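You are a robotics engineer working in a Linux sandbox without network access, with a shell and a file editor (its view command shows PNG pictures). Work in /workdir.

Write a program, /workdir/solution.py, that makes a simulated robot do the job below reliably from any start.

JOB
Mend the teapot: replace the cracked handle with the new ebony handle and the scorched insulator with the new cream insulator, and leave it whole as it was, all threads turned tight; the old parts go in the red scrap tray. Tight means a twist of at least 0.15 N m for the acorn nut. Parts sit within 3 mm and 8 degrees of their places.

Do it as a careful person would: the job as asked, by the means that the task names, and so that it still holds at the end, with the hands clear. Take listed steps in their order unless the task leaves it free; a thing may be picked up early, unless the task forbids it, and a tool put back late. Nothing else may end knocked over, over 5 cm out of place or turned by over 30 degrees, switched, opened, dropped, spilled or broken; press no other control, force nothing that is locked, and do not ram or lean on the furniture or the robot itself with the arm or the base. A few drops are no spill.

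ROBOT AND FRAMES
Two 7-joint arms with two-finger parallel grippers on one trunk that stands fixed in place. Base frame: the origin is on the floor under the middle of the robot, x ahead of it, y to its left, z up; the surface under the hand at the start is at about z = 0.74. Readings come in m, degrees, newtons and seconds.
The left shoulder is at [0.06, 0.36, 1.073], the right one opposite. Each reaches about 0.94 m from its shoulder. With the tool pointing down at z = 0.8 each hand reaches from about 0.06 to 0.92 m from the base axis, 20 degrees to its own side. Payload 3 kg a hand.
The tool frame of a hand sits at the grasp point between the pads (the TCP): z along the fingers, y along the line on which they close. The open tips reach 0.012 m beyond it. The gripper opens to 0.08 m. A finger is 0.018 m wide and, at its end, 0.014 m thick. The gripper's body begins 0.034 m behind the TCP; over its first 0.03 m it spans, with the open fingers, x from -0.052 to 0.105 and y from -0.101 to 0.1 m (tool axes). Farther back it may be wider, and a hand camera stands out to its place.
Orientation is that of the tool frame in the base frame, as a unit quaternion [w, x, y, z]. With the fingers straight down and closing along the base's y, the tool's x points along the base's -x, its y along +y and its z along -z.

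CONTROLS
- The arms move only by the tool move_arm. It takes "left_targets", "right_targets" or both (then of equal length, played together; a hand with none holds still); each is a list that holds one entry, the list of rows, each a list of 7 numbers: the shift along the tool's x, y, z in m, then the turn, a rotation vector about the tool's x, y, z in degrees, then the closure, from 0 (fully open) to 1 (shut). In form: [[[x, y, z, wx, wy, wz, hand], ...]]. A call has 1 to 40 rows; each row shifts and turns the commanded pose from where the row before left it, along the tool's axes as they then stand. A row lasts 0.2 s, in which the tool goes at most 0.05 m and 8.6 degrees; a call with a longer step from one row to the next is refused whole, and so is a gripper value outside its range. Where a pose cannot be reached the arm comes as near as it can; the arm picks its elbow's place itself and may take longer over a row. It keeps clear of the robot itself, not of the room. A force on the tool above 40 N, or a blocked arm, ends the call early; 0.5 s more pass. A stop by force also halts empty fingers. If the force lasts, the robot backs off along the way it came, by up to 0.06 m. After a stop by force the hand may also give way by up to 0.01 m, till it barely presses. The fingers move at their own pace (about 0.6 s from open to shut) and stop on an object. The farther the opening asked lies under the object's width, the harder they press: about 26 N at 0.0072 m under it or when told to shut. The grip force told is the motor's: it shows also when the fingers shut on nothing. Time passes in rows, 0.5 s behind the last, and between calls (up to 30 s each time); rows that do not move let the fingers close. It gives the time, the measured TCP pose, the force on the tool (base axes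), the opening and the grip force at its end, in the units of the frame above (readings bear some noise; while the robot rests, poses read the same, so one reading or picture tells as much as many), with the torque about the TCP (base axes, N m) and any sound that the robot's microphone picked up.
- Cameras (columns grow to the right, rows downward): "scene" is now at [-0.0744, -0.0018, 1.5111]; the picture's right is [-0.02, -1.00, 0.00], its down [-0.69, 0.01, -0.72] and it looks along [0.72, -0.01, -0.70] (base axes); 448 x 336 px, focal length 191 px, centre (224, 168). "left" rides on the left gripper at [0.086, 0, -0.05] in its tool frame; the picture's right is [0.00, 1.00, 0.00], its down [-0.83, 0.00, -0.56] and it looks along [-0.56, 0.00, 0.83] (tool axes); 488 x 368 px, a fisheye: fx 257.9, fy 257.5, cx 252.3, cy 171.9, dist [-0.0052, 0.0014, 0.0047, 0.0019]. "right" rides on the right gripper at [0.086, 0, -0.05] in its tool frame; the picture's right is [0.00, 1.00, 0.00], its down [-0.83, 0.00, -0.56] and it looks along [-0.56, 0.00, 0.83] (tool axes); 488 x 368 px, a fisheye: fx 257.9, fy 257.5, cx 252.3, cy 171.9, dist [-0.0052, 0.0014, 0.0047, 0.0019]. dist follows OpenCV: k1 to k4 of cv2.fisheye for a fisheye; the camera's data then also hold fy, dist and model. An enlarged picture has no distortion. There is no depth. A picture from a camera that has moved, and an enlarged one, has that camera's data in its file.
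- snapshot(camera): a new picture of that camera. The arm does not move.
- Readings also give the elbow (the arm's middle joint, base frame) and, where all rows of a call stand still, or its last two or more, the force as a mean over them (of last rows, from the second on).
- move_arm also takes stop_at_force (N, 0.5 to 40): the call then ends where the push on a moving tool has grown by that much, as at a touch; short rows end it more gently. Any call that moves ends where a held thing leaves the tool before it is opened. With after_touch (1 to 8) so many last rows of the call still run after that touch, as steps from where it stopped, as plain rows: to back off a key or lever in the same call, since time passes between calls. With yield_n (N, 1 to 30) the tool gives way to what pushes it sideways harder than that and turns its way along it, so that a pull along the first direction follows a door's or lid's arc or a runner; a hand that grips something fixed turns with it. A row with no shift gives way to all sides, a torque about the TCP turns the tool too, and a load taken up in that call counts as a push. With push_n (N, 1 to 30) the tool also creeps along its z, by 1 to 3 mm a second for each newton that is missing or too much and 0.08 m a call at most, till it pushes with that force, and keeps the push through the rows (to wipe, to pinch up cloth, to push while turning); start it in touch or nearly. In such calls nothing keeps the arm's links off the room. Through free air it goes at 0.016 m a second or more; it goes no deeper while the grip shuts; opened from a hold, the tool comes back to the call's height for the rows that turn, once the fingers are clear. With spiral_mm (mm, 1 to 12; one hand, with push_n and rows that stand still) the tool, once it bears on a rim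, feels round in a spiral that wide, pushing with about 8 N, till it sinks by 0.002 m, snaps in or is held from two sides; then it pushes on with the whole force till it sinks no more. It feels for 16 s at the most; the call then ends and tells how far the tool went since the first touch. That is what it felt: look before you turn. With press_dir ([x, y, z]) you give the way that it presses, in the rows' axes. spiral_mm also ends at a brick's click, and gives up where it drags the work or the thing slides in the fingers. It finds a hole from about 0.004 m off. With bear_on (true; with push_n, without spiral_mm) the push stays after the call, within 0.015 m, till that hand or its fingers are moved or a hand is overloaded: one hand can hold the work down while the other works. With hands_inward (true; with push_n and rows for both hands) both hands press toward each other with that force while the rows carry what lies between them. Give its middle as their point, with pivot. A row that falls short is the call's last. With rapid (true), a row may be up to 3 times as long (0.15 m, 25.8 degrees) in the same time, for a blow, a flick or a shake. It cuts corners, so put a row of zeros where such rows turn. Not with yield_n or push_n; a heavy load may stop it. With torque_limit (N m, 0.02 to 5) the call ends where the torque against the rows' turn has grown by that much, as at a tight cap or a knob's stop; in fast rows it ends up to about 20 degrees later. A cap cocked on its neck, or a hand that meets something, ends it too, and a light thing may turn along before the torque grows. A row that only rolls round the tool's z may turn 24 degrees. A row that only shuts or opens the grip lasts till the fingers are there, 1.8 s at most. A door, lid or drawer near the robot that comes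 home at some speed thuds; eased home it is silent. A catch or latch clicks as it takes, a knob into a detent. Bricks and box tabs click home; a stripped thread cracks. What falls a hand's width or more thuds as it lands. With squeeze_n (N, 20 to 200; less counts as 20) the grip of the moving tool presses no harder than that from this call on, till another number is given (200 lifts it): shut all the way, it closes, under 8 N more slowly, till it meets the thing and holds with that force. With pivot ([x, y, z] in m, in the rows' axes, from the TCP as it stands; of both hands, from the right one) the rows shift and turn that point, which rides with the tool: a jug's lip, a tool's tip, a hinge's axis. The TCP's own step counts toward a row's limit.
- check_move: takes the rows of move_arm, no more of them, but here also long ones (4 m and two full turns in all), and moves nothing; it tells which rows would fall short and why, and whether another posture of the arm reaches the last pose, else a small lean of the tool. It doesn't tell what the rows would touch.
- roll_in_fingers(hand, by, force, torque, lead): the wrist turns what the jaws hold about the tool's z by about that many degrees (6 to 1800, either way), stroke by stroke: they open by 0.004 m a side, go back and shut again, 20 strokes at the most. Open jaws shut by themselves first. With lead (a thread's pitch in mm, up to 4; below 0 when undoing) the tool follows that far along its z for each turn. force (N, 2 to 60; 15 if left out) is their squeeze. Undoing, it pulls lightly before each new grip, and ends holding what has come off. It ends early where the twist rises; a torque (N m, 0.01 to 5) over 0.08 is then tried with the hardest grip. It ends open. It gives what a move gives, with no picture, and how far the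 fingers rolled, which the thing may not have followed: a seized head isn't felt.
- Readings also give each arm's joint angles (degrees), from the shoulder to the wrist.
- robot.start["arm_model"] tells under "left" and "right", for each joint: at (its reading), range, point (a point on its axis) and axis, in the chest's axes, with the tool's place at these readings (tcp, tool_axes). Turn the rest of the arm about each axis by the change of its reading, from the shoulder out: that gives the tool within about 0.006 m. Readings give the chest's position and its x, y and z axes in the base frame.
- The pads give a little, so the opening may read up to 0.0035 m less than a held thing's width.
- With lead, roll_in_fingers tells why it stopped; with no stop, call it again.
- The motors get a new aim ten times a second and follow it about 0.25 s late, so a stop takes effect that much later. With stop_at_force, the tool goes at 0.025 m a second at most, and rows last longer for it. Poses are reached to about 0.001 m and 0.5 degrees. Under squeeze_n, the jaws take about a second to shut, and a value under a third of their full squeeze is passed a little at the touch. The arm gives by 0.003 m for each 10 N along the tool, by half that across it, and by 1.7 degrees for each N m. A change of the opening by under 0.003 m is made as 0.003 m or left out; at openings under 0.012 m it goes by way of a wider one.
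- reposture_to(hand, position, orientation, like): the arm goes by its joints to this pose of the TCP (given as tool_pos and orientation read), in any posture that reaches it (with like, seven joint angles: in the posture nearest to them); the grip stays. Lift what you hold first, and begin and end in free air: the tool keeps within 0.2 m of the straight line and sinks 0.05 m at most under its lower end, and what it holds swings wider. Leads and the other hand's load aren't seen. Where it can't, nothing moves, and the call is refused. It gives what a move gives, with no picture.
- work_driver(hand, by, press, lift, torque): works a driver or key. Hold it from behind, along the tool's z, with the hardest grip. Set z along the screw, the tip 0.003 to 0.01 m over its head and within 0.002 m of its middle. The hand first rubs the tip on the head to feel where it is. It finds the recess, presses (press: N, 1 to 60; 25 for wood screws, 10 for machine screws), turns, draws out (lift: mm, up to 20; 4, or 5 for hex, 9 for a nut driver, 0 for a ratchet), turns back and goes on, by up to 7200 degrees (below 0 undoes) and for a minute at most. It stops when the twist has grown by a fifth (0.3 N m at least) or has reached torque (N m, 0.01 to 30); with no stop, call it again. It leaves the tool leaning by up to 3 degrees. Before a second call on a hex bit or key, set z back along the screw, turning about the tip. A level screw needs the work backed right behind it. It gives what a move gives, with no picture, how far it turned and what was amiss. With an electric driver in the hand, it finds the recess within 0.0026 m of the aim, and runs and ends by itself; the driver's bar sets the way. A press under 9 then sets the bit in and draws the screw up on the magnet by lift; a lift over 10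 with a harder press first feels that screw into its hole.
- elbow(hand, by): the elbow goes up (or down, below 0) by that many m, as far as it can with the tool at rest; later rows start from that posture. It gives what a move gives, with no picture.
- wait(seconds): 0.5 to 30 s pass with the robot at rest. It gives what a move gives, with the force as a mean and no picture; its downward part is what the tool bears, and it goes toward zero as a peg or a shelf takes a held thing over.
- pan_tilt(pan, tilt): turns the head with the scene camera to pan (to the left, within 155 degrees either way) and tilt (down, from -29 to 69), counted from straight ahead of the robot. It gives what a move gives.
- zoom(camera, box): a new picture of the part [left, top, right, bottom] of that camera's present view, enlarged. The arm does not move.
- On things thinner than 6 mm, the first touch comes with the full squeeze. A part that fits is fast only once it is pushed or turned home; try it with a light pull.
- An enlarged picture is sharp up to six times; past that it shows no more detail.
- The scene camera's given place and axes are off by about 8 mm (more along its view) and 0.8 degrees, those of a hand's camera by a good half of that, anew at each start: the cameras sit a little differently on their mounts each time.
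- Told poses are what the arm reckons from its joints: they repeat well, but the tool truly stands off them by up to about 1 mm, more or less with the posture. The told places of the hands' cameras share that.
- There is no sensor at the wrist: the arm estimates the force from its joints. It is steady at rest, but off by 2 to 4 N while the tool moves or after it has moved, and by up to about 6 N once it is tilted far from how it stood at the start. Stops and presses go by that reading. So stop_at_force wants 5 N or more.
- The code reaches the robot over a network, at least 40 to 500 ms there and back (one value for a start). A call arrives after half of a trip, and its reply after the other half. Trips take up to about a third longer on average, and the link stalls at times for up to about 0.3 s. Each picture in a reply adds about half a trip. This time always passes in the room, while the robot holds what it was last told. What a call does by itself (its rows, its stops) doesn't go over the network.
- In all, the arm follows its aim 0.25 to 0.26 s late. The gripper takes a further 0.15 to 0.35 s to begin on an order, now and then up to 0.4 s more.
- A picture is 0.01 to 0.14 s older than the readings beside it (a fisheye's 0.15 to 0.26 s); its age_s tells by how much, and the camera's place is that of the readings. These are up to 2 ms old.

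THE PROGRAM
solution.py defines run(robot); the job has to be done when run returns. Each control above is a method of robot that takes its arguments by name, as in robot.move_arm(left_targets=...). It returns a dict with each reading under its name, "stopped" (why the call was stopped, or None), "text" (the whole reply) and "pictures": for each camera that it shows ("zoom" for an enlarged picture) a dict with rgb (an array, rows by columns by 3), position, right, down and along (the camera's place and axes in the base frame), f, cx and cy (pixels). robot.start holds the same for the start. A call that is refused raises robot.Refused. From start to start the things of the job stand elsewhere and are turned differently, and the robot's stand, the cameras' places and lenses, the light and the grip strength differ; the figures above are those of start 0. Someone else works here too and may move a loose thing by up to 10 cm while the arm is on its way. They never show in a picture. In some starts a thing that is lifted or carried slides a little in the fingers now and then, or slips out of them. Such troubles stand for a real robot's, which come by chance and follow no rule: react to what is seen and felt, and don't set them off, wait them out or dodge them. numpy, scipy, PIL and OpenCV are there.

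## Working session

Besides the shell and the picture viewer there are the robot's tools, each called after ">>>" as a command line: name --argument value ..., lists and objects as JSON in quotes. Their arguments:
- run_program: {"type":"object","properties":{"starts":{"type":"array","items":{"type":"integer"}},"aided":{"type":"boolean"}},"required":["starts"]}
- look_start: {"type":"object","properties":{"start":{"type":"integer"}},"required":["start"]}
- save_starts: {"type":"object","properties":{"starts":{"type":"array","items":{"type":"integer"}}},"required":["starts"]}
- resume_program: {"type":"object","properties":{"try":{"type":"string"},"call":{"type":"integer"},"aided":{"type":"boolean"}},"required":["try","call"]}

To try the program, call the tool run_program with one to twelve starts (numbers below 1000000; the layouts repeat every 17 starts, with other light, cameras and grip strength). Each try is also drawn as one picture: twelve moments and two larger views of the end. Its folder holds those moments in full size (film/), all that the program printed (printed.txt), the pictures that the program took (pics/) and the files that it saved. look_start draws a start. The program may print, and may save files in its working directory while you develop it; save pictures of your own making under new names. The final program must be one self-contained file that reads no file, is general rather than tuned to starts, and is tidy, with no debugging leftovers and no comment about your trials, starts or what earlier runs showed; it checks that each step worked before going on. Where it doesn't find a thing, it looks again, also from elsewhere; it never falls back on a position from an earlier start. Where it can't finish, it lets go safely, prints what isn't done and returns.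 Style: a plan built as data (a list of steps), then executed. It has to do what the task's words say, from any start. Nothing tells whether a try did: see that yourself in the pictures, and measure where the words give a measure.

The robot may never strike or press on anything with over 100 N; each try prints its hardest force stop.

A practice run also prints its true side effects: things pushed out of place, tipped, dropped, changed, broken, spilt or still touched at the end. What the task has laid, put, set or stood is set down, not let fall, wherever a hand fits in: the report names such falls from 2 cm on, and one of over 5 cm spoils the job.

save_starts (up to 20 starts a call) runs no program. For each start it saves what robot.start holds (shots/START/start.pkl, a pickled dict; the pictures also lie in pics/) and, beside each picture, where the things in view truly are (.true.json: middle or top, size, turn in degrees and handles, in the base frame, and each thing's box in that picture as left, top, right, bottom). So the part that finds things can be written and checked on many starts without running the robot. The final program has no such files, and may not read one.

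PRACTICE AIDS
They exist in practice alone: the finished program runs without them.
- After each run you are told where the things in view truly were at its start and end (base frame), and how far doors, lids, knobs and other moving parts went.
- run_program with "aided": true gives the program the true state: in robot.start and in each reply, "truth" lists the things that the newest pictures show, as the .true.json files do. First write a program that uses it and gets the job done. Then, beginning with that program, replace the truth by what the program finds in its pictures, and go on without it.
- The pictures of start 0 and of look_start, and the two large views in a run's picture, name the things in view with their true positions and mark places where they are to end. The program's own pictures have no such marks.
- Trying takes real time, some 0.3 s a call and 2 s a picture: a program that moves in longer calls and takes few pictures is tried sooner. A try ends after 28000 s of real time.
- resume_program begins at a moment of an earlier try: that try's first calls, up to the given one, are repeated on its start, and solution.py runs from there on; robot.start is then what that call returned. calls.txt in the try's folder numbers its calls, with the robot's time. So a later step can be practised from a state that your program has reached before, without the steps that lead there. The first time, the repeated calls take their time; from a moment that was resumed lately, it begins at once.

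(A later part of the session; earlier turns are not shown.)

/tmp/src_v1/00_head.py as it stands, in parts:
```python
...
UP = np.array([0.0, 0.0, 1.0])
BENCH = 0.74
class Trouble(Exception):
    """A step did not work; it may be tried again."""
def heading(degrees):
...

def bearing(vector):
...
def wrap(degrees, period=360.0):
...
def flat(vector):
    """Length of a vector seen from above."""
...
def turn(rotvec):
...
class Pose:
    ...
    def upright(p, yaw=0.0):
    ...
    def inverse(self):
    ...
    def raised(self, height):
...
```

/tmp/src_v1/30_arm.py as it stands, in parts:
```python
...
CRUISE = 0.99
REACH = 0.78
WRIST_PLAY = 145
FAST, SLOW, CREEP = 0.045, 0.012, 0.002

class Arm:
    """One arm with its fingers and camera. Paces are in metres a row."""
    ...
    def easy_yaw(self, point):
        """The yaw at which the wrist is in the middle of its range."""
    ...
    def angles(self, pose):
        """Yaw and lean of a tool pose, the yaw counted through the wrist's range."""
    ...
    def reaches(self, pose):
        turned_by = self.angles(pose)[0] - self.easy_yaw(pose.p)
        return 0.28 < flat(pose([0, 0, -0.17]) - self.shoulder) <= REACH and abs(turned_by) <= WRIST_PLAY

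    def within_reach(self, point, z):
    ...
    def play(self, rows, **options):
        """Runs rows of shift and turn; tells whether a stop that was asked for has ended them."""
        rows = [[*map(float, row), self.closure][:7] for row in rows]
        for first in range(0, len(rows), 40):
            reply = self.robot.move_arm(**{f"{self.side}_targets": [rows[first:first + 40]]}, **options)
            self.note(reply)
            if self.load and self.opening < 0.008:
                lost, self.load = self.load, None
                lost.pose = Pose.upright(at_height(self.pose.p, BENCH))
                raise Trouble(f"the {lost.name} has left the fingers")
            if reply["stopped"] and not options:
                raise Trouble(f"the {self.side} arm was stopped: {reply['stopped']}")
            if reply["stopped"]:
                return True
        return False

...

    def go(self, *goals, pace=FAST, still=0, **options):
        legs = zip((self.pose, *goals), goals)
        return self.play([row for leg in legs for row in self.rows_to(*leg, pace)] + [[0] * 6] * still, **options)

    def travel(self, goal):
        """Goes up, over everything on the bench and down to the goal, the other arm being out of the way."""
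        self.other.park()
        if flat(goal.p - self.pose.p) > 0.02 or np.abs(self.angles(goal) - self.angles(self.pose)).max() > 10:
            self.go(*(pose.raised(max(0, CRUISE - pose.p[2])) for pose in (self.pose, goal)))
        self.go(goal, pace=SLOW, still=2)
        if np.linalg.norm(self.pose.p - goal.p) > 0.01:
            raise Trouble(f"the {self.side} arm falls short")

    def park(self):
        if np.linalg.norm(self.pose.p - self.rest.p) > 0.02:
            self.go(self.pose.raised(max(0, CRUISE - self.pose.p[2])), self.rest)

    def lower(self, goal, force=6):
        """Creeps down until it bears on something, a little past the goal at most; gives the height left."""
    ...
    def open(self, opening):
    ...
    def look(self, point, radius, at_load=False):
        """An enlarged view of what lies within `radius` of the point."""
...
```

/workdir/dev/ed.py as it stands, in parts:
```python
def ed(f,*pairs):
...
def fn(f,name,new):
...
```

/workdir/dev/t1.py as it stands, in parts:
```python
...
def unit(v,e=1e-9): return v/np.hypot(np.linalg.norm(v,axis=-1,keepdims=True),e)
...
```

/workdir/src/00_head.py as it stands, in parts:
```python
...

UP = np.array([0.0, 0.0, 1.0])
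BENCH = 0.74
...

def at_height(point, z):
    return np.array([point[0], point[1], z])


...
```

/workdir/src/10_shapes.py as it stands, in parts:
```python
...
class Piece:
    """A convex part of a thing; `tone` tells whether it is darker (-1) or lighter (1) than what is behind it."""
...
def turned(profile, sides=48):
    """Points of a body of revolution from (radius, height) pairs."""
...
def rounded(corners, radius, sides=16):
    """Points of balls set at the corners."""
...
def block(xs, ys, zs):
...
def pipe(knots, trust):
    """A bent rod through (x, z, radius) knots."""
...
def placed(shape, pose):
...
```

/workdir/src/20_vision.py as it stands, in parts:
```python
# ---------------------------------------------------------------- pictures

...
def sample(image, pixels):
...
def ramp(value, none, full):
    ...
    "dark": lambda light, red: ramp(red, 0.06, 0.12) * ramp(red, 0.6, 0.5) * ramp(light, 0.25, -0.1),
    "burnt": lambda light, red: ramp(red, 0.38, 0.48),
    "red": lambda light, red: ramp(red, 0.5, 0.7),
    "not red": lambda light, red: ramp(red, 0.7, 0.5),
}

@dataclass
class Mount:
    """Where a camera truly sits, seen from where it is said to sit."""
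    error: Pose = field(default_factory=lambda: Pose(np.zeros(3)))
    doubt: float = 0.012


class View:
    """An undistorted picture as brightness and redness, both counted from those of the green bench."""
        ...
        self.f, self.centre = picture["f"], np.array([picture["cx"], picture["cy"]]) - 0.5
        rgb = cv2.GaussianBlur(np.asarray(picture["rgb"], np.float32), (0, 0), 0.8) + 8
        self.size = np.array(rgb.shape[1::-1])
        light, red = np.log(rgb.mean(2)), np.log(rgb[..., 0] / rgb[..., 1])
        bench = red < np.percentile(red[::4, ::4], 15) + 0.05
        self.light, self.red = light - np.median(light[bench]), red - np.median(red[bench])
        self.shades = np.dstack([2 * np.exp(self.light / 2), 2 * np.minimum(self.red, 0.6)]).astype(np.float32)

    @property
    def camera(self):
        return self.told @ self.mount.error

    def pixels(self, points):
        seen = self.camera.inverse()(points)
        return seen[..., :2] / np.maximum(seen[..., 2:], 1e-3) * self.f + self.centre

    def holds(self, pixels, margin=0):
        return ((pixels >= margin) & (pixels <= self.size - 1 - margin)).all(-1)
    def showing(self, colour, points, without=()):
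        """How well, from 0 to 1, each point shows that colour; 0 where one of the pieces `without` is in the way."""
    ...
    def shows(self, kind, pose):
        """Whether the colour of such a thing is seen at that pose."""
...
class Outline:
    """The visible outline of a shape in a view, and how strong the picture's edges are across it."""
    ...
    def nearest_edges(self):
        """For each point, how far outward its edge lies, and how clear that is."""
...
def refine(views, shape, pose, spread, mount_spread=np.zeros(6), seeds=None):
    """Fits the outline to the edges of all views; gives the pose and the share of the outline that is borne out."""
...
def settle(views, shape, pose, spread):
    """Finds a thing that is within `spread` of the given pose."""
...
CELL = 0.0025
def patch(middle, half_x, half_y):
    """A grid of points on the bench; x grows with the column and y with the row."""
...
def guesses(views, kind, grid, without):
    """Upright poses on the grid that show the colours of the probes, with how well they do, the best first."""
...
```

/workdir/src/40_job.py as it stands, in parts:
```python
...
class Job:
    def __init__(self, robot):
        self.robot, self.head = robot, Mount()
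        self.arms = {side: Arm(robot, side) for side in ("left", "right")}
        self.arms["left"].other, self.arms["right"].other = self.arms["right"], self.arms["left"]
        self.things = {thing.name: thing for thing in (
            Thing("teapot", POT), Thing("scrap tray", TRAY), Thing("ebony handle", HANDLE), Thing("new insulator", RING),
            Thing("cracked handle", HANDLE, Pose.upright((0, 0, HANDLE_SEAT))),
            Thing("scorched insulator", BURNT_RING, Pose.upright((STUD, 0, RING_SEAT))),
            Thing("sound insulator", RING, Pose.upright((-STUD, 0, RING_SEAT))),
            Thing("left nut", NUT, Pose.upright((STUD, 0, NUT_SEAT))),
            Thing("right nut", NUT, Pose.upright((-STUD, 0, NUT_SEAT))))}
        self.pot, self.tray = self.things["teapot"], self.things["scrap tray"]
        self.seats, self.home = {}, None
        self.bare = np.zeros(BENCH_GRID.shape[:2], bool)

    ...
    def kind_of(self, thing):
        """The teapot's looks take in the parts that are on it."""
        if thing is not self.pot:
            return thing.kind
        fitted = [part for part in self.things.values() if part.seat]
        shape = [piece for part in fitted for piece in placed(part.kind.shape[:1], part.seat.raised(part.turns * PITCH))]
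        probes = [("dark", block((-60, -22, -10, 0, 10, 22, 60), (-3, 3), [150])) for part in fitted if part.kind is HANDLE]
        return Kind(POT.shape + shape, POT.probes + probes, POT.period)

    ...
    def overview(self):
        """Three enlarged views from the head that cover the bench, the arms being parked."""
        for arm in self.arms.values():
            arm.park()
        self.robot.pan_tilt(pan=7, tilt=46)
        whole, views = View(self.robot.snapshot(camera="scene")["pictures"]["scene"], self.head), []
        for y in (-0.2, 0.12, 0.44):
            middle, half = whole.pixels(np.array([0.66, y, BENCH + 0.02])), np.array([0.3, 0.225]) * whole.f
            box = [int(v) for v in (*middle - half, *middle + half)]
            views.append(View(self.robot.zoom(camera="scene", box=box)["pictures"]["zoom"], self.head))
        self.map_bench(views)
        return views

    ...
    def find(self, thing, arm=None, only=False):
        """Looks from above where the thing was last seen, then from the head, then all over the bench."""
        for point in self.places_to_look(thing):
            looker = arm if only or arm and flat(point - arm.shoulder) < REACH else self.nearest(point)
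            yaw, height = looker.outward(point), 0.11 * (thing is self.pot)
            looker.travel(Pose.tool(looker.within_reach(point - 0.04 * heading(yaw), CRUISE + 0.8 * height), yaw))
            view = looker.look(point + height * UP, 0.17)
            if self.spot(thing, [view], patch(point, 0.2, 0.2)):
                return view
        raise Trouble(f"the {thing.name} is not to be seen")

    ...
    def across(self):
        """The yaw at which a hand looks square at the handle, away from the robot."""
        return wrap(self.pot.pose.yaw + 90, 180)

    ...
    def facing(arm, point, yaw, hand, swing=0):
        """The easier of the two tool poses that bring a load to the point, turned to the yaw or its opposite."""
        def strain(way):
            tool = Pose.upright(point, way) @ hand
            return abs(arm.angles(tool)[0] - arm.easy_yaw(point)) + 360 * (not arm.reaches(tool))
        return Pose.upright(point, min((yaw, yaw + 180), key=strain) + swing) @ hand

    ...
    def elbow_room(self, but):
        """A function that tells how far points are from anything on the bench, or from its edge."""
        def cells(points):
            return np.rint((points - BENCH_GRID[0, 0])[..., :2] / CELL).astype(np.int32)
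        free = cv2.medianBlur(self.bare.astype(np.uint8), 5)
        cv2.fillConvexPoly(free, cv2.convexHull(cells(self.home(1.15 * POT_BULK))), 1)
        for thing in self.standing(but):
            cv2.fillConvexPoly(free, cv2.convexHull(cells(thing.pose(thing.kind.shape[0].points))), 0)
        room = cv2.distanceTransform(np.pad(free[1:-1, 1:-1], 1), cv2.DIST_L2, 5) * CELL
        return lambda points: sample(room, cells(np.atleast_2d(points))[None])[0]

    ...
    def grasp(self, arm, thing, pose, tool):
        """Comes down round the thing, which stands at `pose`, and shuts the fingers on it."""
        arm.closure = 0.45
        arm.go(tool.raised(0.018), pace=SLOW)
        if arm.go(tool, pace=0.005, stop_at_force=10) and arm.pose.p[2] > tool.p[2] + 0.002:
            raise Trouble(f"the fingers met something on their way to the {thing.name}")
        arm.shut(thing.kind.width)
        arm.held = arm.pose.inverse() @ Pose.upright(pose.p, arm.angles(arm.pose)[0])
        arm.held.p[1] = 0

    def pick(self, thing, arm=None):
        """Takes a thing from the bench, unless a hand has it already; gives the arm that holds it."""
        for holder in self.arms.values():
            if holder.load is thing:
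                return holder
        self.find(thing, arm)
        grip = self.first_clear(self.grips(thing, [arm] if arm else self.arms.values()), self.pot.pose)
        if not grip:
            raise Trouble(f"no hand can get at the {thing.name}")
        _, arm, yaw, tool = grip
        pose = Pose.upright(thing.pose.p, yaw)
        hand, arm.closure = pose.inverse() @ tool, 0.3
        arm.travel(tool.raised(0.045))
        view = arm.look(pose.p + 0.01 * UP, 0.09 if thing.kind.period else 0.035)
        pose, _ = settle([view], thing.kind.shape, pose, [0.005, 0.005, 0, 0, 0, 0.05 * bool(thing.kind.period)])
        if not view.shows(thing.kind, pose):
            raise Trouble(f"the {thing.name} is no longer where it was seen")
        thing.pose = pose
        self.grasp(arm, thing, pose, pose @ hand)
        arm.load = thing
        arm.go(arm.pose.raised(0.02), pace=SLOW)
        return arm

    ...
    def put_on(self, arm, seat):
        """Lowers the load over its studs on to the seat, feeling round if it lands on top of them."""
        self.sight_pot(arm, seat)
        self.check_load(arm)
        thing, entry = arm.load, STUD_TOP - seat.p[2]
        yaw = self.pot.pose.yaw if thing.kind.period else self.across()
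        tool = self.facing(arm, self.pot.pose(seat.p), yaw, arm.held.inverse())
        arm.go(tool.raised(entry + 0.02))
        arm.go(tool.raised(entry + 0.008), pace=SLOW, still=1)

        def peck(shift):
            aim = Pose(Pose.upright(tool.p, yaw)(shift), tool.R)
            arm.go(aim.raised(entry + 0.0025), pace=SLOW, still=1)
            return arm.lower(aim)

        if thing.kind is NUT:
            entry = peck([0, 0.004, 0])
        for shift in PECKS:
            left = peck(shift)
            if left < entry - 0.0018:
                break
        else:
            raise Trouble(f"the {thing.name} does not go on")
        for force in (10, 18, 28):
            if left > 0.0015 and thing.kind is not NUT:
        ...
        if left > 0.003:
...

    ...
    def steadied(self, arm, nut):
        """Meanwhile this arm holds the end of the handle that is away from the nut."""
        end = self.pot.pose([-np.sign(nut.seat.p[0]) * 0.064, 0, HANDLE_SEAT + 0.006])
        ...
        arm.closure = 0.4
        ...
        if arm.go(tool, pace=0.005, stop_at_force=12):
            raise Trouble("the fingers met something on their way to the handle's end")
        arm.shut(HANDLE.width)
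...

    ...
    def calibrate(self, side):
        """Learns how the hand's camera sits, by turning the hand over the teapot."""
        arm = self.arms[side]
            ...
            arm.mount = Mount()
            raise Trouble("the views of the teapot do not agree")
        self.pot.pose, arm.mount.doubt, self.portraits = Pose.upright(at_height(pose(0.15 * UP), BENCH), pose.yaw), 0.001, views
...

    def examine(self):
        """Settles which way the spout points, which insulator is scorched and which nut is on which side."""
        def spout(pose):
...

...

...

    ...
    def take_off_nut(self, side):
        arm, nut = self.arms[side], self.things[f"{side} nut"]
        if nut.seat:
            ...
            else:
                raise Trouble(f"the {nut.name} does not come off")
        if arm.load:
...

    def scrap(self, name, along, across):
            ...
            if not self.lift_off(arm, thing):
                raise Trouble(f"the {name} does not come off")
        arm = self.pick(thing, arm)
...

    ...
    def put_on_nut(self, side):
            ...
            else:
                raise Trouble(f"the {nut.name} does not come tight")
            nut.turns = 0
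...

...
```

```bash
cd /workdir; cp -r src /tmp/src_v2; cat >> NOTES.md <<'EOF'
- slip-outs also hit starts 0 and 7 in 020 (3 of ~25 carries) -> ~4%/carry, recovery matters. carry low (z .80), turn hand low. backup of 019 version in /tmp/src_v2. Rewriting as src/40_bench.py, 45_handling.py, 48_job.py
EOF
cat > /tmp/e.py <<'EOF'
from ed import *
ed('src/00_head.py','''def at_height(''','''def unit(vectors, floor=1e-9):
    """The vectors made one long; those shorter than `floor` stay short."""
    return vectors / np.hypot(np.linalg.norm(vectors, axis=-1, keepdims=True), floor)


def at_height(''','''    @property
    def yaw''','''    def at_least(self, z):
        return self.raised(max(0.0, z - self.p[2]))

    @property
    def yaw''','UP = np.array([0.0, 0.0, 1.0])','ORIGIN, UP = np.zeros(3), np.array([0.0, 0.0, 1.0])')
s=open('src/10_shapes.py').read(); s=s[:s.index('@dataclass\nclass Kind')]+'''def columns(points):
    """The points, given in millimetres, and those below them down to the bench."""
    return np.vstack([points * [1, 1, share] for share in np.linspace(0.1, 1, 10)]) / 1000


@dataclass
class Kind:
    """Sizes are counted from the middle of the underside; a probe is a colour and level points that show it.

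    It looks the same again after a turn of `period` degrees (0: it is round), and may fall over by `tilts`.
    """
    shape: list
    probes: list
    period: float
    width: float = 0.022
    grip_height: float = 0.0145
    tilts: tuple = ()

    def lying(self, tilt):
        """Its pose when it has rolled over by `tilt` on the spot where it stood."""
        points, roll = self.shape[0].points, turn([np.radians(tilt), 0, 0])
        return Pose(-at_height(roll[:, 2] * points[:, 2].max() / 2, (points @ roll[2]).min()), roll)


def handle_kind(colour):
    bar = Piece(rounded(block((-63, 63), (-7.8, 7.8), (3.2, 12.8)), 3), -1)
    holes = [Piece(turned([(3.4, 15.9), (3.4, 16)], 24) + [x, 0, 0], -1) for x in (-44, 44)]
    return Kind([bar, *holes], [(colour, border(56, 4, 12)), ("ground", border(82, 26, 8))], 180, tilts=(90,))


def ring_kind(colour):
    shape = [Piece(turned([(9.6, 0), (10.4, 0.7), (10.4, 10.3), (9.6, 11)])), Piece(turned([(3.4, 10.9), (3.4, 11)], 24), -1)]
    return Kind(shape, [(colour, turned([(6.5, 11)], 12)), ("ground", turned([(21, 5)], 16))], 0, 0.020, 0.014, (90,))


STUD, STUD_TOP = 0.044, 0.164
RING_SEAT, HANDLE_SEAT, NUT_SEAT = 0.128, 0.139, 0.155
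TRAY_FLOOR = 0.004

NUT = Kind([Piece(turned([(8.5, 0), (11.75, 4), (12.2, 9), (12.1, 14), (10.7, 17.5), (7.2, 20.7), (1, 22)]), trust=0.5)],
           [("silver", turned([(2, 18), (6, 18)], 8)), ("ground", turned([(25, 11)], 16))], 0, 0.024)
NUT_FOOT = [Piece(turned([(8.7, 0), (8.7, 0.1)])), Piece(turned([(3, -0.1), (3, 0)], 24))]
ON_SHOULDER, ON_DOME = 48, 139
TRAY = Kind([Piece(np.vstack([turned([(6, 0), (10, 24)], 16) + c for c in block((-85, 85), (-50, 50), [0])]))],
            [("red", border(82, 46, 14)), ("not red", border(106, 74, 14))], 180)
POST = (pipe([(51, 68, 4.3), (55.5, 82, 4.3), (52, 97, 4.2), (44.5, 113, 4)], 0.3)
        + [Piece(turned([(4.5, 118), (8, 123), (9, 128)]) + [44, 0, 0], trust=0.5),
           Piece(turned([(2.9, 128), (2.9, 163.3), (2.3, 164)], 24) + [44, 0, 0])])
BELLY = [(51, 0), (63, 12), (68.3, 34), (68.3, 36), (65, 52), (59, 63), (46, 74), (34, 80)]
POT = Kind([Piece(turned(BELLY, 64), trust=0.4), Piece(turned([(3.5, 93), (7.4, 98), (7.4, 101), (5, 105.5), (1, 107)]), -1),
            *pipe([(87, 46, 7), (101, 70, 5.3), (111, 77, 4.8)], 0.3), *POST, *placed(POST, Pose.upright(ORIGIN, 180))],
           [("silver", turned([(25, 62), (45, 62)], 12)), ("bench", turned([(84, 40)], 24)),
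            ("silver", block((98, 104, 110), [0], [72]))], 360)
FINGER = [Piece(block((-10, 10), (-1, 15), (-12, 13))),
          Piece(np.vstack([block((-11, 11), (7, 18), [-8]), block((-12, 12), (13, 40), [-40])]))]

POT_BULK = columns(np.vstack([turned([(68, 45), (55, 68), (34, 85)], 24), block(np.linspace(-66, 66, 9), (-12, 12), [178]),
                              block((80, 95, 110, 120), (-6, 6), [82])]))
TRAY_BULK = np.vstack([border(95, 60, z, 25) for z in (12, 24)]) / 1000
HAND_BOXES = np.array([[(-10, -38, -34), (10, 38, 12)], [(-22, -103, -110), (22, 103, -34)],
                       [(-52, -50, -110), (0, 50, -44)], [(0, -18, -110), (116, 18, -42)],
                       [(-55, -103, -280), (85, 103, -110)]]) / 1000


def clearance(tool, points):
    """How far the fingers, body, camera and wrist of a hand stay from the points."""
    seen = tool.inverse()(points)[:, None]
    return np.maximum(HAND_BOXES[:, 0] - seen, seen - HAND_BOXES[:, 1]).max(2).min()


'''
open('src/10_shapes.py','w').write(s)
fn('src/10_shapes.py','border','''
def border(x, y, z, count=5):
    steps = np.linspace(-1, 1, count)
    return np.vstack([block(x * steps, (-y, y), [z]), block((-x, x), y * steps, [z])])
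''')
ed('src/20_vision.py','''    "burnt": lambda light, red: ramp(red, 0.38, 0.48),
    "red": lambda light, red: ramp(red, 0.5, 0.7),
''','''    "black": lambda light, red: ramp(red, 0.06, 0.12) * ramp(red, 0.28, 0.24) * ramp(light, 0.35, 0.05),
    "brown": lambda light, red: ramp(red, 0.22, 0.26) * ramp(red, 0.5, 0.4) * ramp(light, 0.45, 0.2),
    "burnt": lambda light, red: ramp(red, 0.34, 0.42) * ramp(red, 0.7, 0.6),
    "red": lambda light, red: ramp(red, 0.5, 0.7),
    "ground": lambda light, red: ramp(red, 0.14, 0.08) + ramp(red, 0.58, 0.68),
''','Pose(np.zeros(3)))','Pose(ORIGIN))')
fn('src/20_vision.py','spot','''
def best_lie(views, kind, guess, tilts):
    """Pose, share and tilt of the way of lying near the guess whose outline fits best."""
    fits = []
    for tilt in (0, *tilts):
        shape, any_way = placed(kind.shape, kind.lying(tilt)), tilt and not kind.period
        spread = [0.007, 0.007, views[0].mount.doubt, 0, 0, 0.2 if any_way else 0.1 * bool(kind.period)]
        for yaw in range(0, 180, 20) if any_way else [0]:
            fits.append((*settle(views, shape, guess @ Pose.upright(ORIGIN, yaw), spread), tilt))
    return max(fits, key=lambda fit: fit[1])


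def spot(views, kind, grid, without=(), fallen=False):
    """Where on the grid a thing of that kind is, going by colours and outline; None if it is not seen."""
    best, merit = None, 0.25 if fallen else 0.42
    for score, guess in guesses(views, kind, grid, without):
        view = min(views, key=lambda v: np.abs(v.pixels(guess.p) / v.size - 0.5).max())
        with suppress(Trouble):
            pose, share, _ = best_lie([view], kind, guess, kind.tilts if fallen else ())
            if share > (0.4 if fallen else 0.55) and score * share > merit:
                best, merit = pose, score * share
    return best


BALL = unit(np.random.default_rng(0).normal(size=(9000, 3)))


def fluting(view, poses):
    """For each of some poses of a nut on one spot, how well (-1 to 1) the streaks on it run along its flutes."""
    middle = np.mean([pose(0.01 * UP) for pose in poses], axis=0)
    sight, light = view.camera.p - middle, view.shades[..., 0]
    normals = BALL[BALL @ unit(unit(sight) + UP) > 0.7]
    points = middle + NUT.width / 2 * normals
    pixels, fine = view.pixels(points), light - cv2.GaussianBlur(light, (0, 0), 0.001 * view.f / np.linalg.norm(sight))
    slopes = unit(sample(np.dstack(np.gradient(fine)[::-1]), pixels[None])[0], 0.02)

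    def change(ways):
        return np.sum((slopes * unit(view.pixels(points + 1e-4 * ways) - pixels)).sum(1) ** 2)

    rounds = [np.cross(pose.R[:, 2], normals) for pose in poses]
    across, along = np.array([(change(ways), change(np.cross(normals, ways))) for ways in rounds]).T
    return (across - along) / (across + along)


def nut_lie(views, guess):
    """Pose and tilt of a nut. It mirrors the bench, so its foot and its flutes tell more than its outline."""
    foot, poses = placed(NUT_FOOT, NUT.lying(ON_DOME)), [Pose.upright(guess.p, yaw) for yaw in range(0, 360, 5)]
    fits = [settle(views, foot, pose, [0.003, 0.003, 0.002, 0, 0, 0.26]) for pose in poses[::6]]
    pose, share = max(fits, key=lambda fit: fit[1])
    streaks = np.mean([fluting(view, [each @ NUT.lying(ON_SHOULDER) for each in poses]) for view in views], axis=0)
    if streaks.max() > 0.3:
        return poses[streaks.argmax()], ON_SHOULDER
    return (pose, ON_DOME) if share > 0.45 else (guess, 0)
''')
fn('src/30_arm.py','rows_to','''
    def path(self, poses, pace=FAST):
        """The poses a row apart that lead through the given ones, the wrist going straight."""
        way = [poses[0]]
        for start, goal in zip(poses, poses[1:]):
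            first, last = self.angles(start), self.angles(goal)
            count = int(max(np.linalg.norm(goal(WRIST) - start(WRIST)) / pace, np.linalg.norm(last - first) / 7.8)) + 1
            for share in np.arange(1, count + 1) / count:
                wrist = Pose.tool(start(WRIST) + share * (goal(WRIST) - start(WRIST)), *(first + share * (last - first)))
                way.append(wrist @ Pose(-WRIST))
        return way
''')
fn('src/30_arm.py','go','''
    def go(self, *goals, pace=FAST, still=0, **options):
        way, rows = self.path([self.pose, *goals], pace), []
        for before, pose in zip(way, way[1:]):
            step = before.inverse() @ pose
            swing = Rotation.from_matrix(step.R).as_rotvec(degrees=True)
            shifts, swings = int(np.linalg.norm(step.p) / 0.049) + 1, int(np.linalg.norm(swing) / 8.5) + 1
            rows += [[*step.p / shifts * (k <= 0), *swing / swings * (k >= 0)] for k in range(1 - shifts, swings)]
        return self.play(rows + [[0] * 6] * still, **options)
''')
ed('src/30_arm.py','FAST, SLOW, CREEP','WRIST = np.array([0, 0, -0.17])\nFAST, SLOW, CREEP','flat(pose([0, 0, -0.17]) - self','flat(pose(WRIST) - self',
'''            self.go(*(pose.raised(max(0, CRUISE - pose.p[2])) for pose in (self.pose, goal)))
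        self.go(goal, pace=SLOW, still=2)
''','''            self.go(self.pose.at_least(CRUISE), goal.at_least(CRUISE))
        self.arrive(goal)

    def arrive(self, goal):
        self.go(goal, pace=SLOW, still=2)
''','self.go(self.pose.raised(max(0, CRUISE - self.pose.p[2])), self.rest)','self.go(self.pose.at_least(CRUISE), self.rest)',
'[[*map(float, row), self.closure][:7] for','[[*map(float, row), self.closure] for',
'''            if self.load and self.opening < 0.008:
                lost, self.load = self.load, None
                lost.pose = Pose.upright(at_height(self.pose.p, BENCH))
''','''            if self.load and (self.opening < 0.008 or "left the tool" in (reply["stopped"] or "")):
                lost, self.load = self.load, None
                lost.pose, lost.fallen = Pose.upright(at_height((self.pose @ self.held).p, BENCH)), True
''')
fn('src/30_arm.py','shut','''
    def shut(self, width, leeway=0.0025):
        self.closure = 1.0
        for rows in (1, 3):
            self.play([[0] * 6] * rows)
            if abs(self.opening - width) <= leeway:
                return
        raise Trouble(f"the {self.side} fingers shut on {self.opening * 1000:.0f} mm, not on {width * 1000:.0f} mm")
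''')
EOF
PYTHONPATH=dev python3 /tmp/e.py; rm src/40_job.py
cat > src/40_bench.py <<'EOF'
# ---------------------------------------------------------------- what is where

PITCH = 0.001
OVER_POT = BENCH + 0.209
BENCH_GRID = patch((0.68, 0.15, 0), 0.38, 0.7)
LEAN_BACK, LEAN_FORTH = -46, 26


@dataclass(eq=False)
class Thing:
    """`seat` is its place on the teapot, `pose` its last known place on the bench, `turns` how far a nut is undone.

    A thing that has `fallen` may lie anywhere and anyhow; `tilt` tells how, once it has been looked at.
    """
    name: str
    kind: Kind
    seat: Pose = None
    fitted: bool = False
    pose: Pose = None
    turns: float = 0.0
    fallen: bool = False
    tilt: float = 0.0

    @property
    def perch(self):
        return self.seat.raised(self.turns * PITCH)


@dataclass
class Grip:
    """A way to take a thing that lies at `pose`; it is `square` if the thing can be fitted from it."""
    awkwardness: float
    arm: Arm
    pose: Pose
    tool: Pose
    square: bool


class Workbench:
    """Finds the things, keeps track of them and chooses places and grips."""

    def __init__(self, robot):
        self.robot, self.head = robot, Mount()
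        self.arms = {side: Arm(robot, side) for side in ("left", "right")}
        self.arms["left"].other, self.arms["right"].other = self.arms["right"], self.arms["left"]
        self.things = {thing.name: thing for thing in (
            Thing("teapot", POT), Thing("scrap tray", TRAY),
            Thing("ebony handle", handle_kind("black")), Thing("new insulator", ring_kind("cream")),
            Thing("cracked handle", handle_kind("brown"), Pose.upright((0, 0, HANDLE_SEAT)), True),
            Thing("scorched insulator", ring_kind("burnt"), Pose.upright((STUD, 0, RING_SEAT)), True),
            Thing("sound insulator", ring_kind("cream"), Pose.upright((-STUD, 0, RING_SEAT)), True),
            Thing("left nut", NUT, Pose.upright((STUD, 0, NUT_SEAT)), True),
            Thing("right nut", NUT, Pose.upright((-STUD, 0, NUT_SEAT)), True))}
        self.pot, self.tray = self.things["teapot"], self.things["scrap tray"]
        self.home, self.portraits, self.bare = None, [], np.zeros(BENCH_GRID.shape[:2], bool)

    def kind_of(self, thing):
        """The teapot's looks take in the parts that are on it."""
        if thing is not self.pot:
            return thing.kind
        fitted = [part for part in self.things.values() if part.fitted]
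        shape = [piece for part in fitted for piece in placed(part.kind.shape[:1], part.perch)]
        probes = [("dark", block((-60, -22, -10, 0, 10, 22, 60), (-3, 3), [150])) for part in fitted if part.kind.period]
        return Kind(POT.shape + shape, POT.probes + probes, POT.period)

    def standing(self, but=None):
        """The things whose place on the bench is known."""
        away = [but, *(arm.load for arm in self.arms.values())]
        return [thing for thing in self.things.values() if thing.pose and not thing.fitted and thing not in away]

    def in_tray(self, point):
        return bool(self.tray.pose) and (np.abs(self.tray.pose.inverse()(point)[:2]) < [0.09, 0.055]).all()

    def ground(self, point):
        return at_height(point, BENCH + TRAY_FLOOR * self.in_tray(point))

    def nearest(self, point):
        return min(self.arms.values(), key=lambda arm: flat(point - arm.shoulder))

    def across(self):
        """The yaw at which a hand looks square at the handle, away from the robot."""
        return wrap(self.pot.pose.yaw + 90, 180)

    # -- looking

    def others(self, thing):
        """The pieces that a part must not be taken for."""
        standing = self.standing(thing) if thing not in (self.pot, self.tray) else []
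        return [piece for other in standing if other is not self.tray for piece in placed(self.kind_of(other).shape, other.pose)]

    def spot(self, thing, views, grid):
        pose = spot(views, self.kind_of(thing), grid, self.others(thing), thing.fallen)
        if pose and thing is self.pot and thing.pose:
            pose = Pose.upright(pose.p, thing.pose.yaw + wrap(pose.yaw - thing.pose.yaw, 180))
        if pose:
            thing.pose = Pose(self.ground(pose.p) if thing.seat else at_height(pose.p, BENCH), pose.R)
        return bool(pose)

    def map_bench(self, views):
        for view in views:
            self.bare |= view.showing("bench", BENCH_GRID) > 0.5

    def overview(self):
        """Three enlarged views from the head that cover the bench, the arms being parked."""
        for arm in self.arms.values():
            arm.park()
        self.robot.pan_tilt(pan=7, tilt=46)
        whole, views = View(self.robot.snapshot(camera="scene")["pictures"]["scene"], self.head), []
        for y in (-0.2, 0.12, 0.44):
            middle, half = whole.pixels(np.array([0.66, y, BENCH + 0.02])), np.array([0.3, 0.225]) * whole.f
            box = [int(v) for v in (*middle - half, *middle + half)]
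            views.append(View(self.robot.zoom(camera="scene", box=box)["pictures"]["zoom"], self.head))
        self.map_bench(views)
        return views

    def places_to_look(self, thing):
        last = thing.pose.p if thing.pose else BENCH_GRID.mean((0, 1))
        if thing.pose:
            yield last
        yield from (guess.p for _, guess in guesses(self.overview(), self.kind_of(thing), BENCH_GRID, self.others(thing))[:3])
        behind_pot = [self.pot.pose.p + 0.16 * heading(way) for way in (0, 90, -90, 180) if self.pot.pose]
        everywhere = block((0.48, 0.66, 0.84), np.arange(-0.32, 0.8, 0.2), [BENCH])
        yield from behind_pot + sorted(everywhere, key=lambda point: flat(point - last))

    def find(self, thing, arms=None):
        """Looks from above where the thing was last seen, then from the head, then all over the bench."""
        for point in self.places_to_look(thing):
            arm = min(arms or self.arms.values(), key=lambda each: flat(point - each.shoulder))
            yaw, height = arm.outward(point), 0.11 * (thing is self.pot)
            arm.travel(Pose.tool(arm.within_reach(point - 0.04 * heading(yaw), CRUISE + 0.8 * height), yaw))
            view = arm.look(point + height * UP, 0.17)
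            self.map_bench([view])
            if self.spot(thing, [view], patch(point, 0.2, 0.2)):
                return view
        raise Trouble(f"the {thing.name} is not to be seen")

    def inspect(self, thing):
        """Looks at a fallen thing from four sides to learn how it lies."""
        arm, views = self.nearest(thing.pose.p), []
        over = arm.within_reach(thing.pose.p, OVER_POT)
        for swing in (80, -10, -100, -185):
            arm.travel(Pose.tool(over, arm.outward(over) + swing * arm.sign))
            views.append(arm.look(thing.pose.p + 0.01 * UP, 0.1 if thing.kind.period else 0.04))
        pose, _, thing.tilt = best_lie(views, thing.kind, thing.pose, thing.kind.tilts)
        if thing.kind is NUT:
            pose, thing.tilt = nut_lie(views, pose)
        thing.pose, thing.fallen = Pose(self.ground(pose.p), pose.R), bool(thing.tilt)

    def sight_pot(self, arm, tool, swings, approach):
        """Measures the teapot from two sides, the hand being close over it and swung from the pose `tool`."""
        side, views = np.sign(arm.easy_yaw(tool.p) - arm.angles(tool)[0]), []
        for swing, move in zip(swings, (approach, arm.arrive)):
            move(Pose(tool.p, turn(np.radians(side * swing) * UP) @ tool.R))
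            views.append(arm.look(at_height((2 * self.pot.pose.p + tool.p) / 3, BENCH + 0.135), 0.085))
        pose, share = settle(views, self.kind_of(self.pot).shape, self.pot.pose, [0.008, 0.008, 0.001, 0, 0, 0.1])
        if share < 0.5:
            self.find(self.pot, [arm])
            raise Trouble("the teapot is not where it was")
        self.pot.pose = pose
        return views

    def sight_seat(self, arm, seat):
        """Measures the teapot with the empty hand over that seat."""
        arm.closure = 0.3
        tool = Pose.tool(arm.within_reach(self.pot.pose(seat.p), OVER_POT), self.across())
        return self.sight_pot(arm, tool, (-40, 40), arm.travel)

    def gap_under(self, arm, thing):
        """How far a part stands over its seat on the teapot; None if it is not there."""
        views = self.sight_seat(arm, thing.seat)
        pose, share = settle(views, thing.kind.shape[:1], self.pot.pose @ thing.perch, [0.001, 0.001, 0.007, 0, 0, 0.01])
        there = share > 0.45 and any(view.shows(thing.kind, pose) for view in views)
        return pose.p[2] - self.pot.pose(thing.seat.p)[2] if there else None

    # -- choosing places and grips

    def obstacles(self, but=None):
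        bulks = {self.pot: POT_BULK, self.tray: TRAY_BULK}
        bar, knob = border(66, 11, 16, 12) / 1000, turned([(12, 10), (12, 20)], 12) / 1000
        return np.vstack([thing.pose(bulks.get(thing, bar if thing.kind.period else knob)) for thing in self.standing(but)])

    def elbow_room(self, but):
        """A function that tells how far points are from anything on the bench, or from its edge."""
        def cells(points):
            return np.rint((points - BENCH_GRID[0, 0])[..., :2] / CELL).astype(np.int32)
        free = cv2.medianBlur(self.bare.astype(np.uint8), 5)
        cv2.fillConvexPoly(free, cv2.convexHull(cells(self.home(1.15 * POT_BULK))), 1)
        for thing in self.standing(but):
            cv2.fillConvexPoly(free, cv2.convexHull(cells(thing.pose(thing.kind.shape[0].points))), 0)
        room = cv2.distanceTransform(np.pad(free[1:-1, 1:-1], 1), cv2.DIST_L2, 5) * CELL
        return lambda points: sample(room, cells(points)[None])[0]

    @staticmethod
    def grips(thing, arms):
        """The ways to take a thing from the bench, the least awkward first."""
        kind, point, ways = thing.kind, thing.pose.p, []
        for arm in arms:
            outward = arm.outward(point)
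            yaws = thing.pose.yaw + np.array([0, 180]) if kind.period else outward + np.arange(0, 360, 20)
            alongs = (0, -0.02, 0.02, -0.045, 0.045) if kind.period else [0]
            options = [(Pose.upright(point, yaw), yaw, lean, along, 150 * bool(thing.tilt))
                       for yaw, lean, along in block(yaws, (0, 10, 18, -22, -33), alongs)]
            if thing.tilt and not kind.period:
                for side, lean in block((-1, 1), (0, 13, LEAN_FORTH, -22, LEAN_BACK), [0])[:, :2]:
                    left = max(0, thing.tilt - (lean - LEAN_BACK if side > 0 else LEAN_FORTH - lean))
                    options.append((thing.pose @ kind.lying(thing.tilt), thing.pose.yaw + 90 * side, lean, 0, 1.5 * left - 40))
            for pose, yaw, lean, along, extra in options:
                height = kind.grip_height + 0.003 * abs(np.sin(np.radians(2 * lean)))
                tool = Pose.tool(point + along * heading(yaw) + height * UP, yaw, lean)
                square = lean >= 0 and abs(along) < 0.03 and not thing.tilt
                strain = abs(lean) + 300 * abs(along) + abs(wrap(yaw - outward)) / 60 + 5 * flat(tool.p - arm.shoulder)
                if arm.reaches(tool):
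                    ways.append(Grip(strain + extra + 20 * (not square), arm, pose, tool, square))
        return sorted(ways, key=lambda grip: grip.awkwardness)

    def best_grip(self, thing, arms):
        obstacles, grips = self.obstacles(thing), self.grips(thing, arms)
        return next((grip for margin in (0.012, 0.003) for grip in grips if clearance(grip.tool, obstacles) > margin), None)

    def work_place(self, wanted):
        """A place nearby for the teapot: square to the robot, both studs in reach of both arms, clear of the wanted things."""
        room, start = self.elbow_room(self.pot), self.pot.pose
        choices = [self.grips(thing, self.arms.values())[:40] for thing in wanted]

        def cost(pose):
            stretch = max(flat(pose([x, 0, 0]) - arm.shoulder) for x in (-STUD, STUD) for arm in self.arms.values())
            way, bulk = room(np.linspace(start.p, pose.p, 25)), pose(POT_BULK)
            if way.min() < min(0.09, way[0] - 0.002) or stretch > REACH + 0.03:
                return np.inf
            awkward = sum(next((grip.awkwardness - grips[0].awkwardness for grip in grips if clearance(grip.tool, bulk) > 0.025), 100)
                          for grips in choices)
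            effort = max(0, abs(self.across()) - 10) / 30 if pose is start else 0.15 + flat(pose.p - start.p)
            return effort + awkward / 100 + 20 * max(0, stretch - 0.755) + 3 * max(0, 0.115 - way[-1]) + 2 * max(0, 0.56 - pose.p[0])

        places = block(np.arange(0.48, 0.72, 0.012), np.arange(-0.1, 0.22, 0.012), [BENCH])
        return min([start, *(Pose.upright(place, start.yaw - self.across()) for place in [start.p, *places])], key=cost)

    def landing(self, arm, point, yaw):
        """The tool pose that puts the arm's load down at the point, as nearly upright as the hand can lean."""
        lean = np.degrees(np.arctan2(-arm.held.R[0, 2], -arm.held.R[2, 2]))
        tool = Pose.tool(ORIGIN, yaw, np.clip(lean, LEAN_BACK, LEAN_FORTH))
        load = (tool @ arm.held)(arm.load.kind.shape[0].points)
        lowest = min(load[:, 2].min(), tool(FINGER[0].points)[:, 2].min())
        return Pose(self.ground(point) - at_height(load.mean(0), lowest), tool.R)

    def free_place(self, arm, near, taker):
        """The tool pose that puts the arm's load on a bare spot, from which the arm `taker` can take it squarely."""
        points, obstacles = BENCH_GRID[::8, ::8].reshape(-1, 3), self.obstacles()
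        costs = np.linalg.norm((points - near)[:, :2], axis=1) + 4 * np.maximum(0, 0.085 - self.elbow_room(arm.load)(points))
        for point in points[np.argsort(costs)]:
            later = Pose.tool(point + 0.014 * UP, taker.outward(point))
            if flat(point - taker.within_reach(point, BENCH)) < 0.001 and clearance(later, obstacles) > 0.025:
                for yaw in (arm.angles(arm.pose)[0], arm.outward(point), arm.outward(point) - 120 * arm.sign):
                    tool = self.landing(arm, point, yaw)
                    if arm.reaches(tool) and clearance(tool, obstacles) > 0.02:
                        return tool
        raise Trouble(f"there is no room for the {arm.load.name}")

    @staticmethod
    def facing(arm, point, yaw, hand):
        """The easier of the two tool poses that bring a load to the point, turned to the yaw or its opposite."""
        def strain(tool):
            return abs(arm.angles(tool)[0] - arm.easy_yaw(point)) + 360 * (not arm.reaches(tool))
        return min((Pose.upright(point, way) @ hand for way in (yaw, yaw + 180)), key=strain)


EOF
cat > src/45_handling.py <<'EOF'
# ---------------------------------------------------------------- taking, carrying and putting down

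OVER_BENCH = BENCH + 0.055
PECKS = sorted(block(np.arange(-4, 5) * 0.0009, np.arange(-2, 3) * 0.0009, [0]), key=lambda p: np.hypot(p[0], 1.6 * p[1]))[:21]


class Handling(Workbench):
    def carry(self, arm, goal):
        """Takes a load to the goal, close over the bench as far as the teapot allows."""
        arm.other.park()
        first, last = arm.pose.at_least(OVER_BENCH), goal.at_least(OVER_BENCH)
        low, high = sorted((first, last), key=lambda pose: pose.p[2])
        beside = high.p + (low.p - high.p) * min(1, 0.22 / max(flat(low.p - high.p), 1e-6))
        route = [first, *(Pose(at_height(beside, pose.p[2]), high.R) for pose in (first, last)), last]
        bulk = self.pot.pose(POT_BULK[POT_BULK[:, 2] < STUD_TOP])
        if not all(arm.reaches(pose) and clearance(pose, bulk) > 0.015 for pose in arm.path(route, SLOW)):
            route = [first.at_least(OVER_POT), last.at_least(OVER_POT)]
        arm.go(*route)
        arm.arrive(goal)

    @staticmethod
    def grasp(arm, thing, pose, tool):
        """Comes down round the thing, which is at `pose`, and shuts the fingers on it."""
        arm.closure = 0.45
        arm.go(tool.raised(0.018), pace=SLOW)
        if arm.go(tool, pace=0.005, stop_at_force=10) and arm.pose.p[2] > tool.p[2] + 0.002:
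            raise Trouble(f"the fingers met something on their way to the {thing.name}")
        arm.shut(thing.kind.width, 0.011 if thing.tilt else 0.0025)
        arm.held = Pose(arm.pose.inverse()(pose.p) * [1, 0, 1], tool.R.T @ pose.R)

    def take(self, thing, grip):
        """Lifts a thing from the bench, after a last look from close by."""
        arm, pose, kind = grip.arm, grip.pose, thing.kind
        arm.closure = 0.45
        arm.travel(grip.tool.raised(0.045))
        if not thing.tilt:
            view = arm.look(pose.p + 0.01 * UP, 0.09 if kind.period else 0.035)
            pose, _ = settle([view], kind.shape, pose, [0.005, 0.005, 0, 0, 0, 0.05 * bool(kind.period)])
            if not view.shows(kind, pose):
                raise Trouble(f"the {thing.name} is no longer where it was seen")
        thing.fallen = True
        self.grasp(arm, thing, pose, pose @ grip.pose.inverse() @ grip.tool)
        arm.load, thing.fallen = thing, bool(thing.tilt)
        arm.go(arm.pose.raised(0.02), pace=SLOW)

    @staticmethod
    def tip_over(grip):
        """Pushes a handle that lies on its narrow side over on to its face."""
        arm, tool = grip.arm, grip.tool.raised(0.015)
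        arm.closure = 0.1
        arm.travel(tool @ Pose(np.array([0, 0.02, 0])))
        arm.go(tool @ Pose(np.array([0, 0.046, 0])), pace=0.004, stop_at_force=15)
        arm.go(arm.pose.raised(0.03), pace=SLOW)

    def make_ready(self, thing, arms):
        """Sees to it that a thing stands upright where one of the arms can take it squarely; gives that grip."""
        for _ in range(7):
            self.find(thing)
            if thing.fallen:
                self.inspect(thing)
            grip = self.best_grip(thing, arms) or self.best_grip(thing, self.arms.values())
            if not grip:
                self.move_pot(self.work_place([thing]))
            elif grip.square and grip.arm in arms:
                return grip
            elif thing.kind.period and thing.tilt and clearance(grip.tool, self.obstacles(thing)) > 0.055:
                self.tip_over(grip)
            else:
                self.take(thing, grip)
                self.lay_aside(grip.arm, thing.pose.p, grip.arm if grip.arm in arms else grip.arm.other)
        raise Trouble(f"the {thing.name} cannot be got at")

    def pick(self, thing, arms):
        """Takes a thing from the bench, unless a hand has it already; gives the arm that holds it."""
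        if not any(arm.load is thing for arm in arms):
            self.take(thing, self.make_ready(thing, arms))
        return next(arm for arm in arms if arm.load is thing)

    def set_down(self, arm, tool):
        """Lowers the load till it bears, the hand going to the pose `tool`, and lets go of it."""
        thing = arm.load
        self.carry(arm, tool.raised(0.014))
        for _ in range(3):
            if arm.lower(tool) < 0.002:
                break
        else:
            thing.fallen = True
        middle = (arm.pose @ arm.held)(thing.kind.shape[0].points.mean(0))
        thing.pose = Pose.upright(self.ground(middle), arm.angles(tool)[0])
        arm.open(thing.kind.width + 0.012)
        arm.go(arm.pose.raised(0.04), pace=SLOW)

    def lay_aside(self, arm, near=None, taker=None):
        near = self.pot.pose.p + 0.19 * heading(100 * arm.sign) if near is None else near
        self.set_down(arm, self.free_place(arm, near, taker or arm))

    def grasp_on_pot(self, arm, thing, deeper=0.0):
        """Shuts the fingers on a part that sits on the teapot."""
        self.sight_seat(arm, thing.seat)
        point, hand = self.pot.pose(thing.perch.p), Pose.tool((thing.kind.grip_height - deeper) * UP, 0)
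        tool = self.facing(arm, point, self.pot.pose.yaw if thing.kind.period else self.across(), hand)
        arm.go(tool.at_least(OVER_POT))
        self.grasp(arm, thing, tool @ hand.inverse(), tool)

    def comes_free(self, arm, thing):
        """Lifts a gripped part a little and watches whether the teapot stays down; if not, lets it down again."""
        stud, start, heights = Pose(at_height(thing.seat.p, 0)), arm.pose, []
        shape = placed(self.kind_of(self.pot).shape, stud.inverse())
        for rise, swivel in ((0, 0.25), (0.004, 0.03)):
            arm.go(start.raised(rise), pace=CREEP, still=1)
            view = arm.look(self.pot.pose(at_height(thing.seat.p / 3, 0.12)), 0.08)
            pose, share = settle([view], shape, self.pot.pose @ stud, [0.001, 0.001, 0.002 + rise, 0, 0, swivel])
            if share < 0.45:
                arm.go(start, pace=CREEP)
                raise Trouble("the teapot has shifted")
            heights.append(pose.p[2])
            self.pot.pose = Pose(at_height(pose.p, heights[0]), pose.R) @ stud.inverse()
        if heights[1] - heights[0] < 0.002:
            return True
        arm.go(start, pace=CREEP)
        return False

    def lift_off(self, arm, thing):
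        """Draws a gripped part up off its studs."""
        thing.fitted, arm.load = False, thing
        clear = arm.pose.raised(STUD_TOP - thing.perch.p[2] + 0.004)
        arm.go(clear, pace=0.005)
        arm.go(clear.raised(0.018))

    def check_load(self, arm):
        """Measures how the load lies between the fingers; one that has slid too far is laid down to be taken anew."""
        thing, expected = arm.load, arm.pose @ arm.held
        view = arm.look(expected.p + 0.008 * UP, 0.09 if thing.kind.period else 0.028, at_load=True)
        spread = [0.008, 0.0005, 0.008, 0, 0.15, 0.01 * bool(thing.kind.period)]
        pose, share = settle([view], thing.kind.shape, expected, spread)
        slide, tilt = expected.inverse()(pose.p), np.degrees(np.arccos(min(1, pose.R[:, 2] @ expected.R[:, 2])))
        if share > 0.5 and (np.linalg.norm(slide) > 0.0025 or tilt > (7 if thing.kind is NUT else 1.5)):
            arm.held = arm.pose.inverse() @ pose
        if share <= 0.5 or tilt > 15 or thing.kind is NUT and (flat(slide) > 0.003 or tilt > 7):
            thing.fallen = True
            self.lay_aside(arm)
            raise Trouble(f"the {thing.name} has slid in the fingers")

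    def put_on(self, arm, seat):
        """Lowers the load over its studs on to the seat, feeling round if it lands on top of them."""
        thing, entry = arm.load, STUD_TOP - seat.p[2]

        def seated():
            yaw = self.pot.pose.yaw if thing.kind.period else self.across()
            return self.facing(arm, self.pot.pose(seat.p), yaw, arm.held.inverse())

        def peck(shift):
            aim = Pose(Pose.upright(tool.p, arm.angles(tool)[0])(shift), tool.R)
            arm.go(aim.raised(entry + 0.0025), pace=SLOW, still=1)
            return arm.lower(aim)

        swings = (95, 40) if thing.kind.period else (55, 0)
        self.sight_pot(arm, seated().at_least(OVER_POT), swings, lambda goal: self.carry(arm, goal))
        self.check_load(arm)
        tool = seated()
        arm.go(tool.raised(entry + 0.012))
        if thing.kind is NUT:
            entry = peck([0, 0.004, 0])
        left = next((left for left in map(peck, PECKS) if left < entry - 0.0018), None)
        if left is None:
            raise Trouble(f"the {thing.name} does not go on")
        for force in (10, 18, 28):
            if left > 0.0015 and thing.kind is not NUT:
                left = arm.lower(Pose(at_height(arm.pose.p, tool.p[2]), tool.R), force)
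        thing.fitted, arm.load = True, None

    def move_pot(self, place):
        """Stands the teapot at the place: lifted just clear of the bench if its handle is fast, else slid."""
        if flat(place.p - self.pot.pose.p) < 0.012 and abs(wrap(place.yaw - self.pot.pose.yaw)) < 8:
            return
        arm = min(self.arms.values(), key=lambda each: max(flat(p - each.shoulder) for p in (place.p, self.pot.pose.p)))
        fitted = [part for part in self.things.values() if part.fitted]
        handle = next((part for part in fitted if part.kind.period), None)
        fast = sum(part.kind is NUT and part.turns < 1 for part in fitted) == 2
        self.grasp_on_pot(arm, handle or self.things["sound insulator"], 0.0045)
        hand = arm.pose.inverse() @ self.pot.pose
        tool = Pose(at_height(place.p, self.pot.pose.p[2]), place.R) @ hand.inverse()
        try:
            if fast:
                arm.go(arm.pose.raised(0.007), tool.raised(0.007), pace=SLOW)
            arm.go(tool.raised(-0.002 * fast), pace=CREEP if fast else 0.004)
        finally:
            carried = arm.pose @ hand
            self.pot.pose = Pose.upright(at_height(carried.p, BENCH), carried.yaw)
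        arm.open(0.045)
        arm.go(arm.pose.raised(0.06), pace=SLOW)
        self.find(self.pot, [arm])
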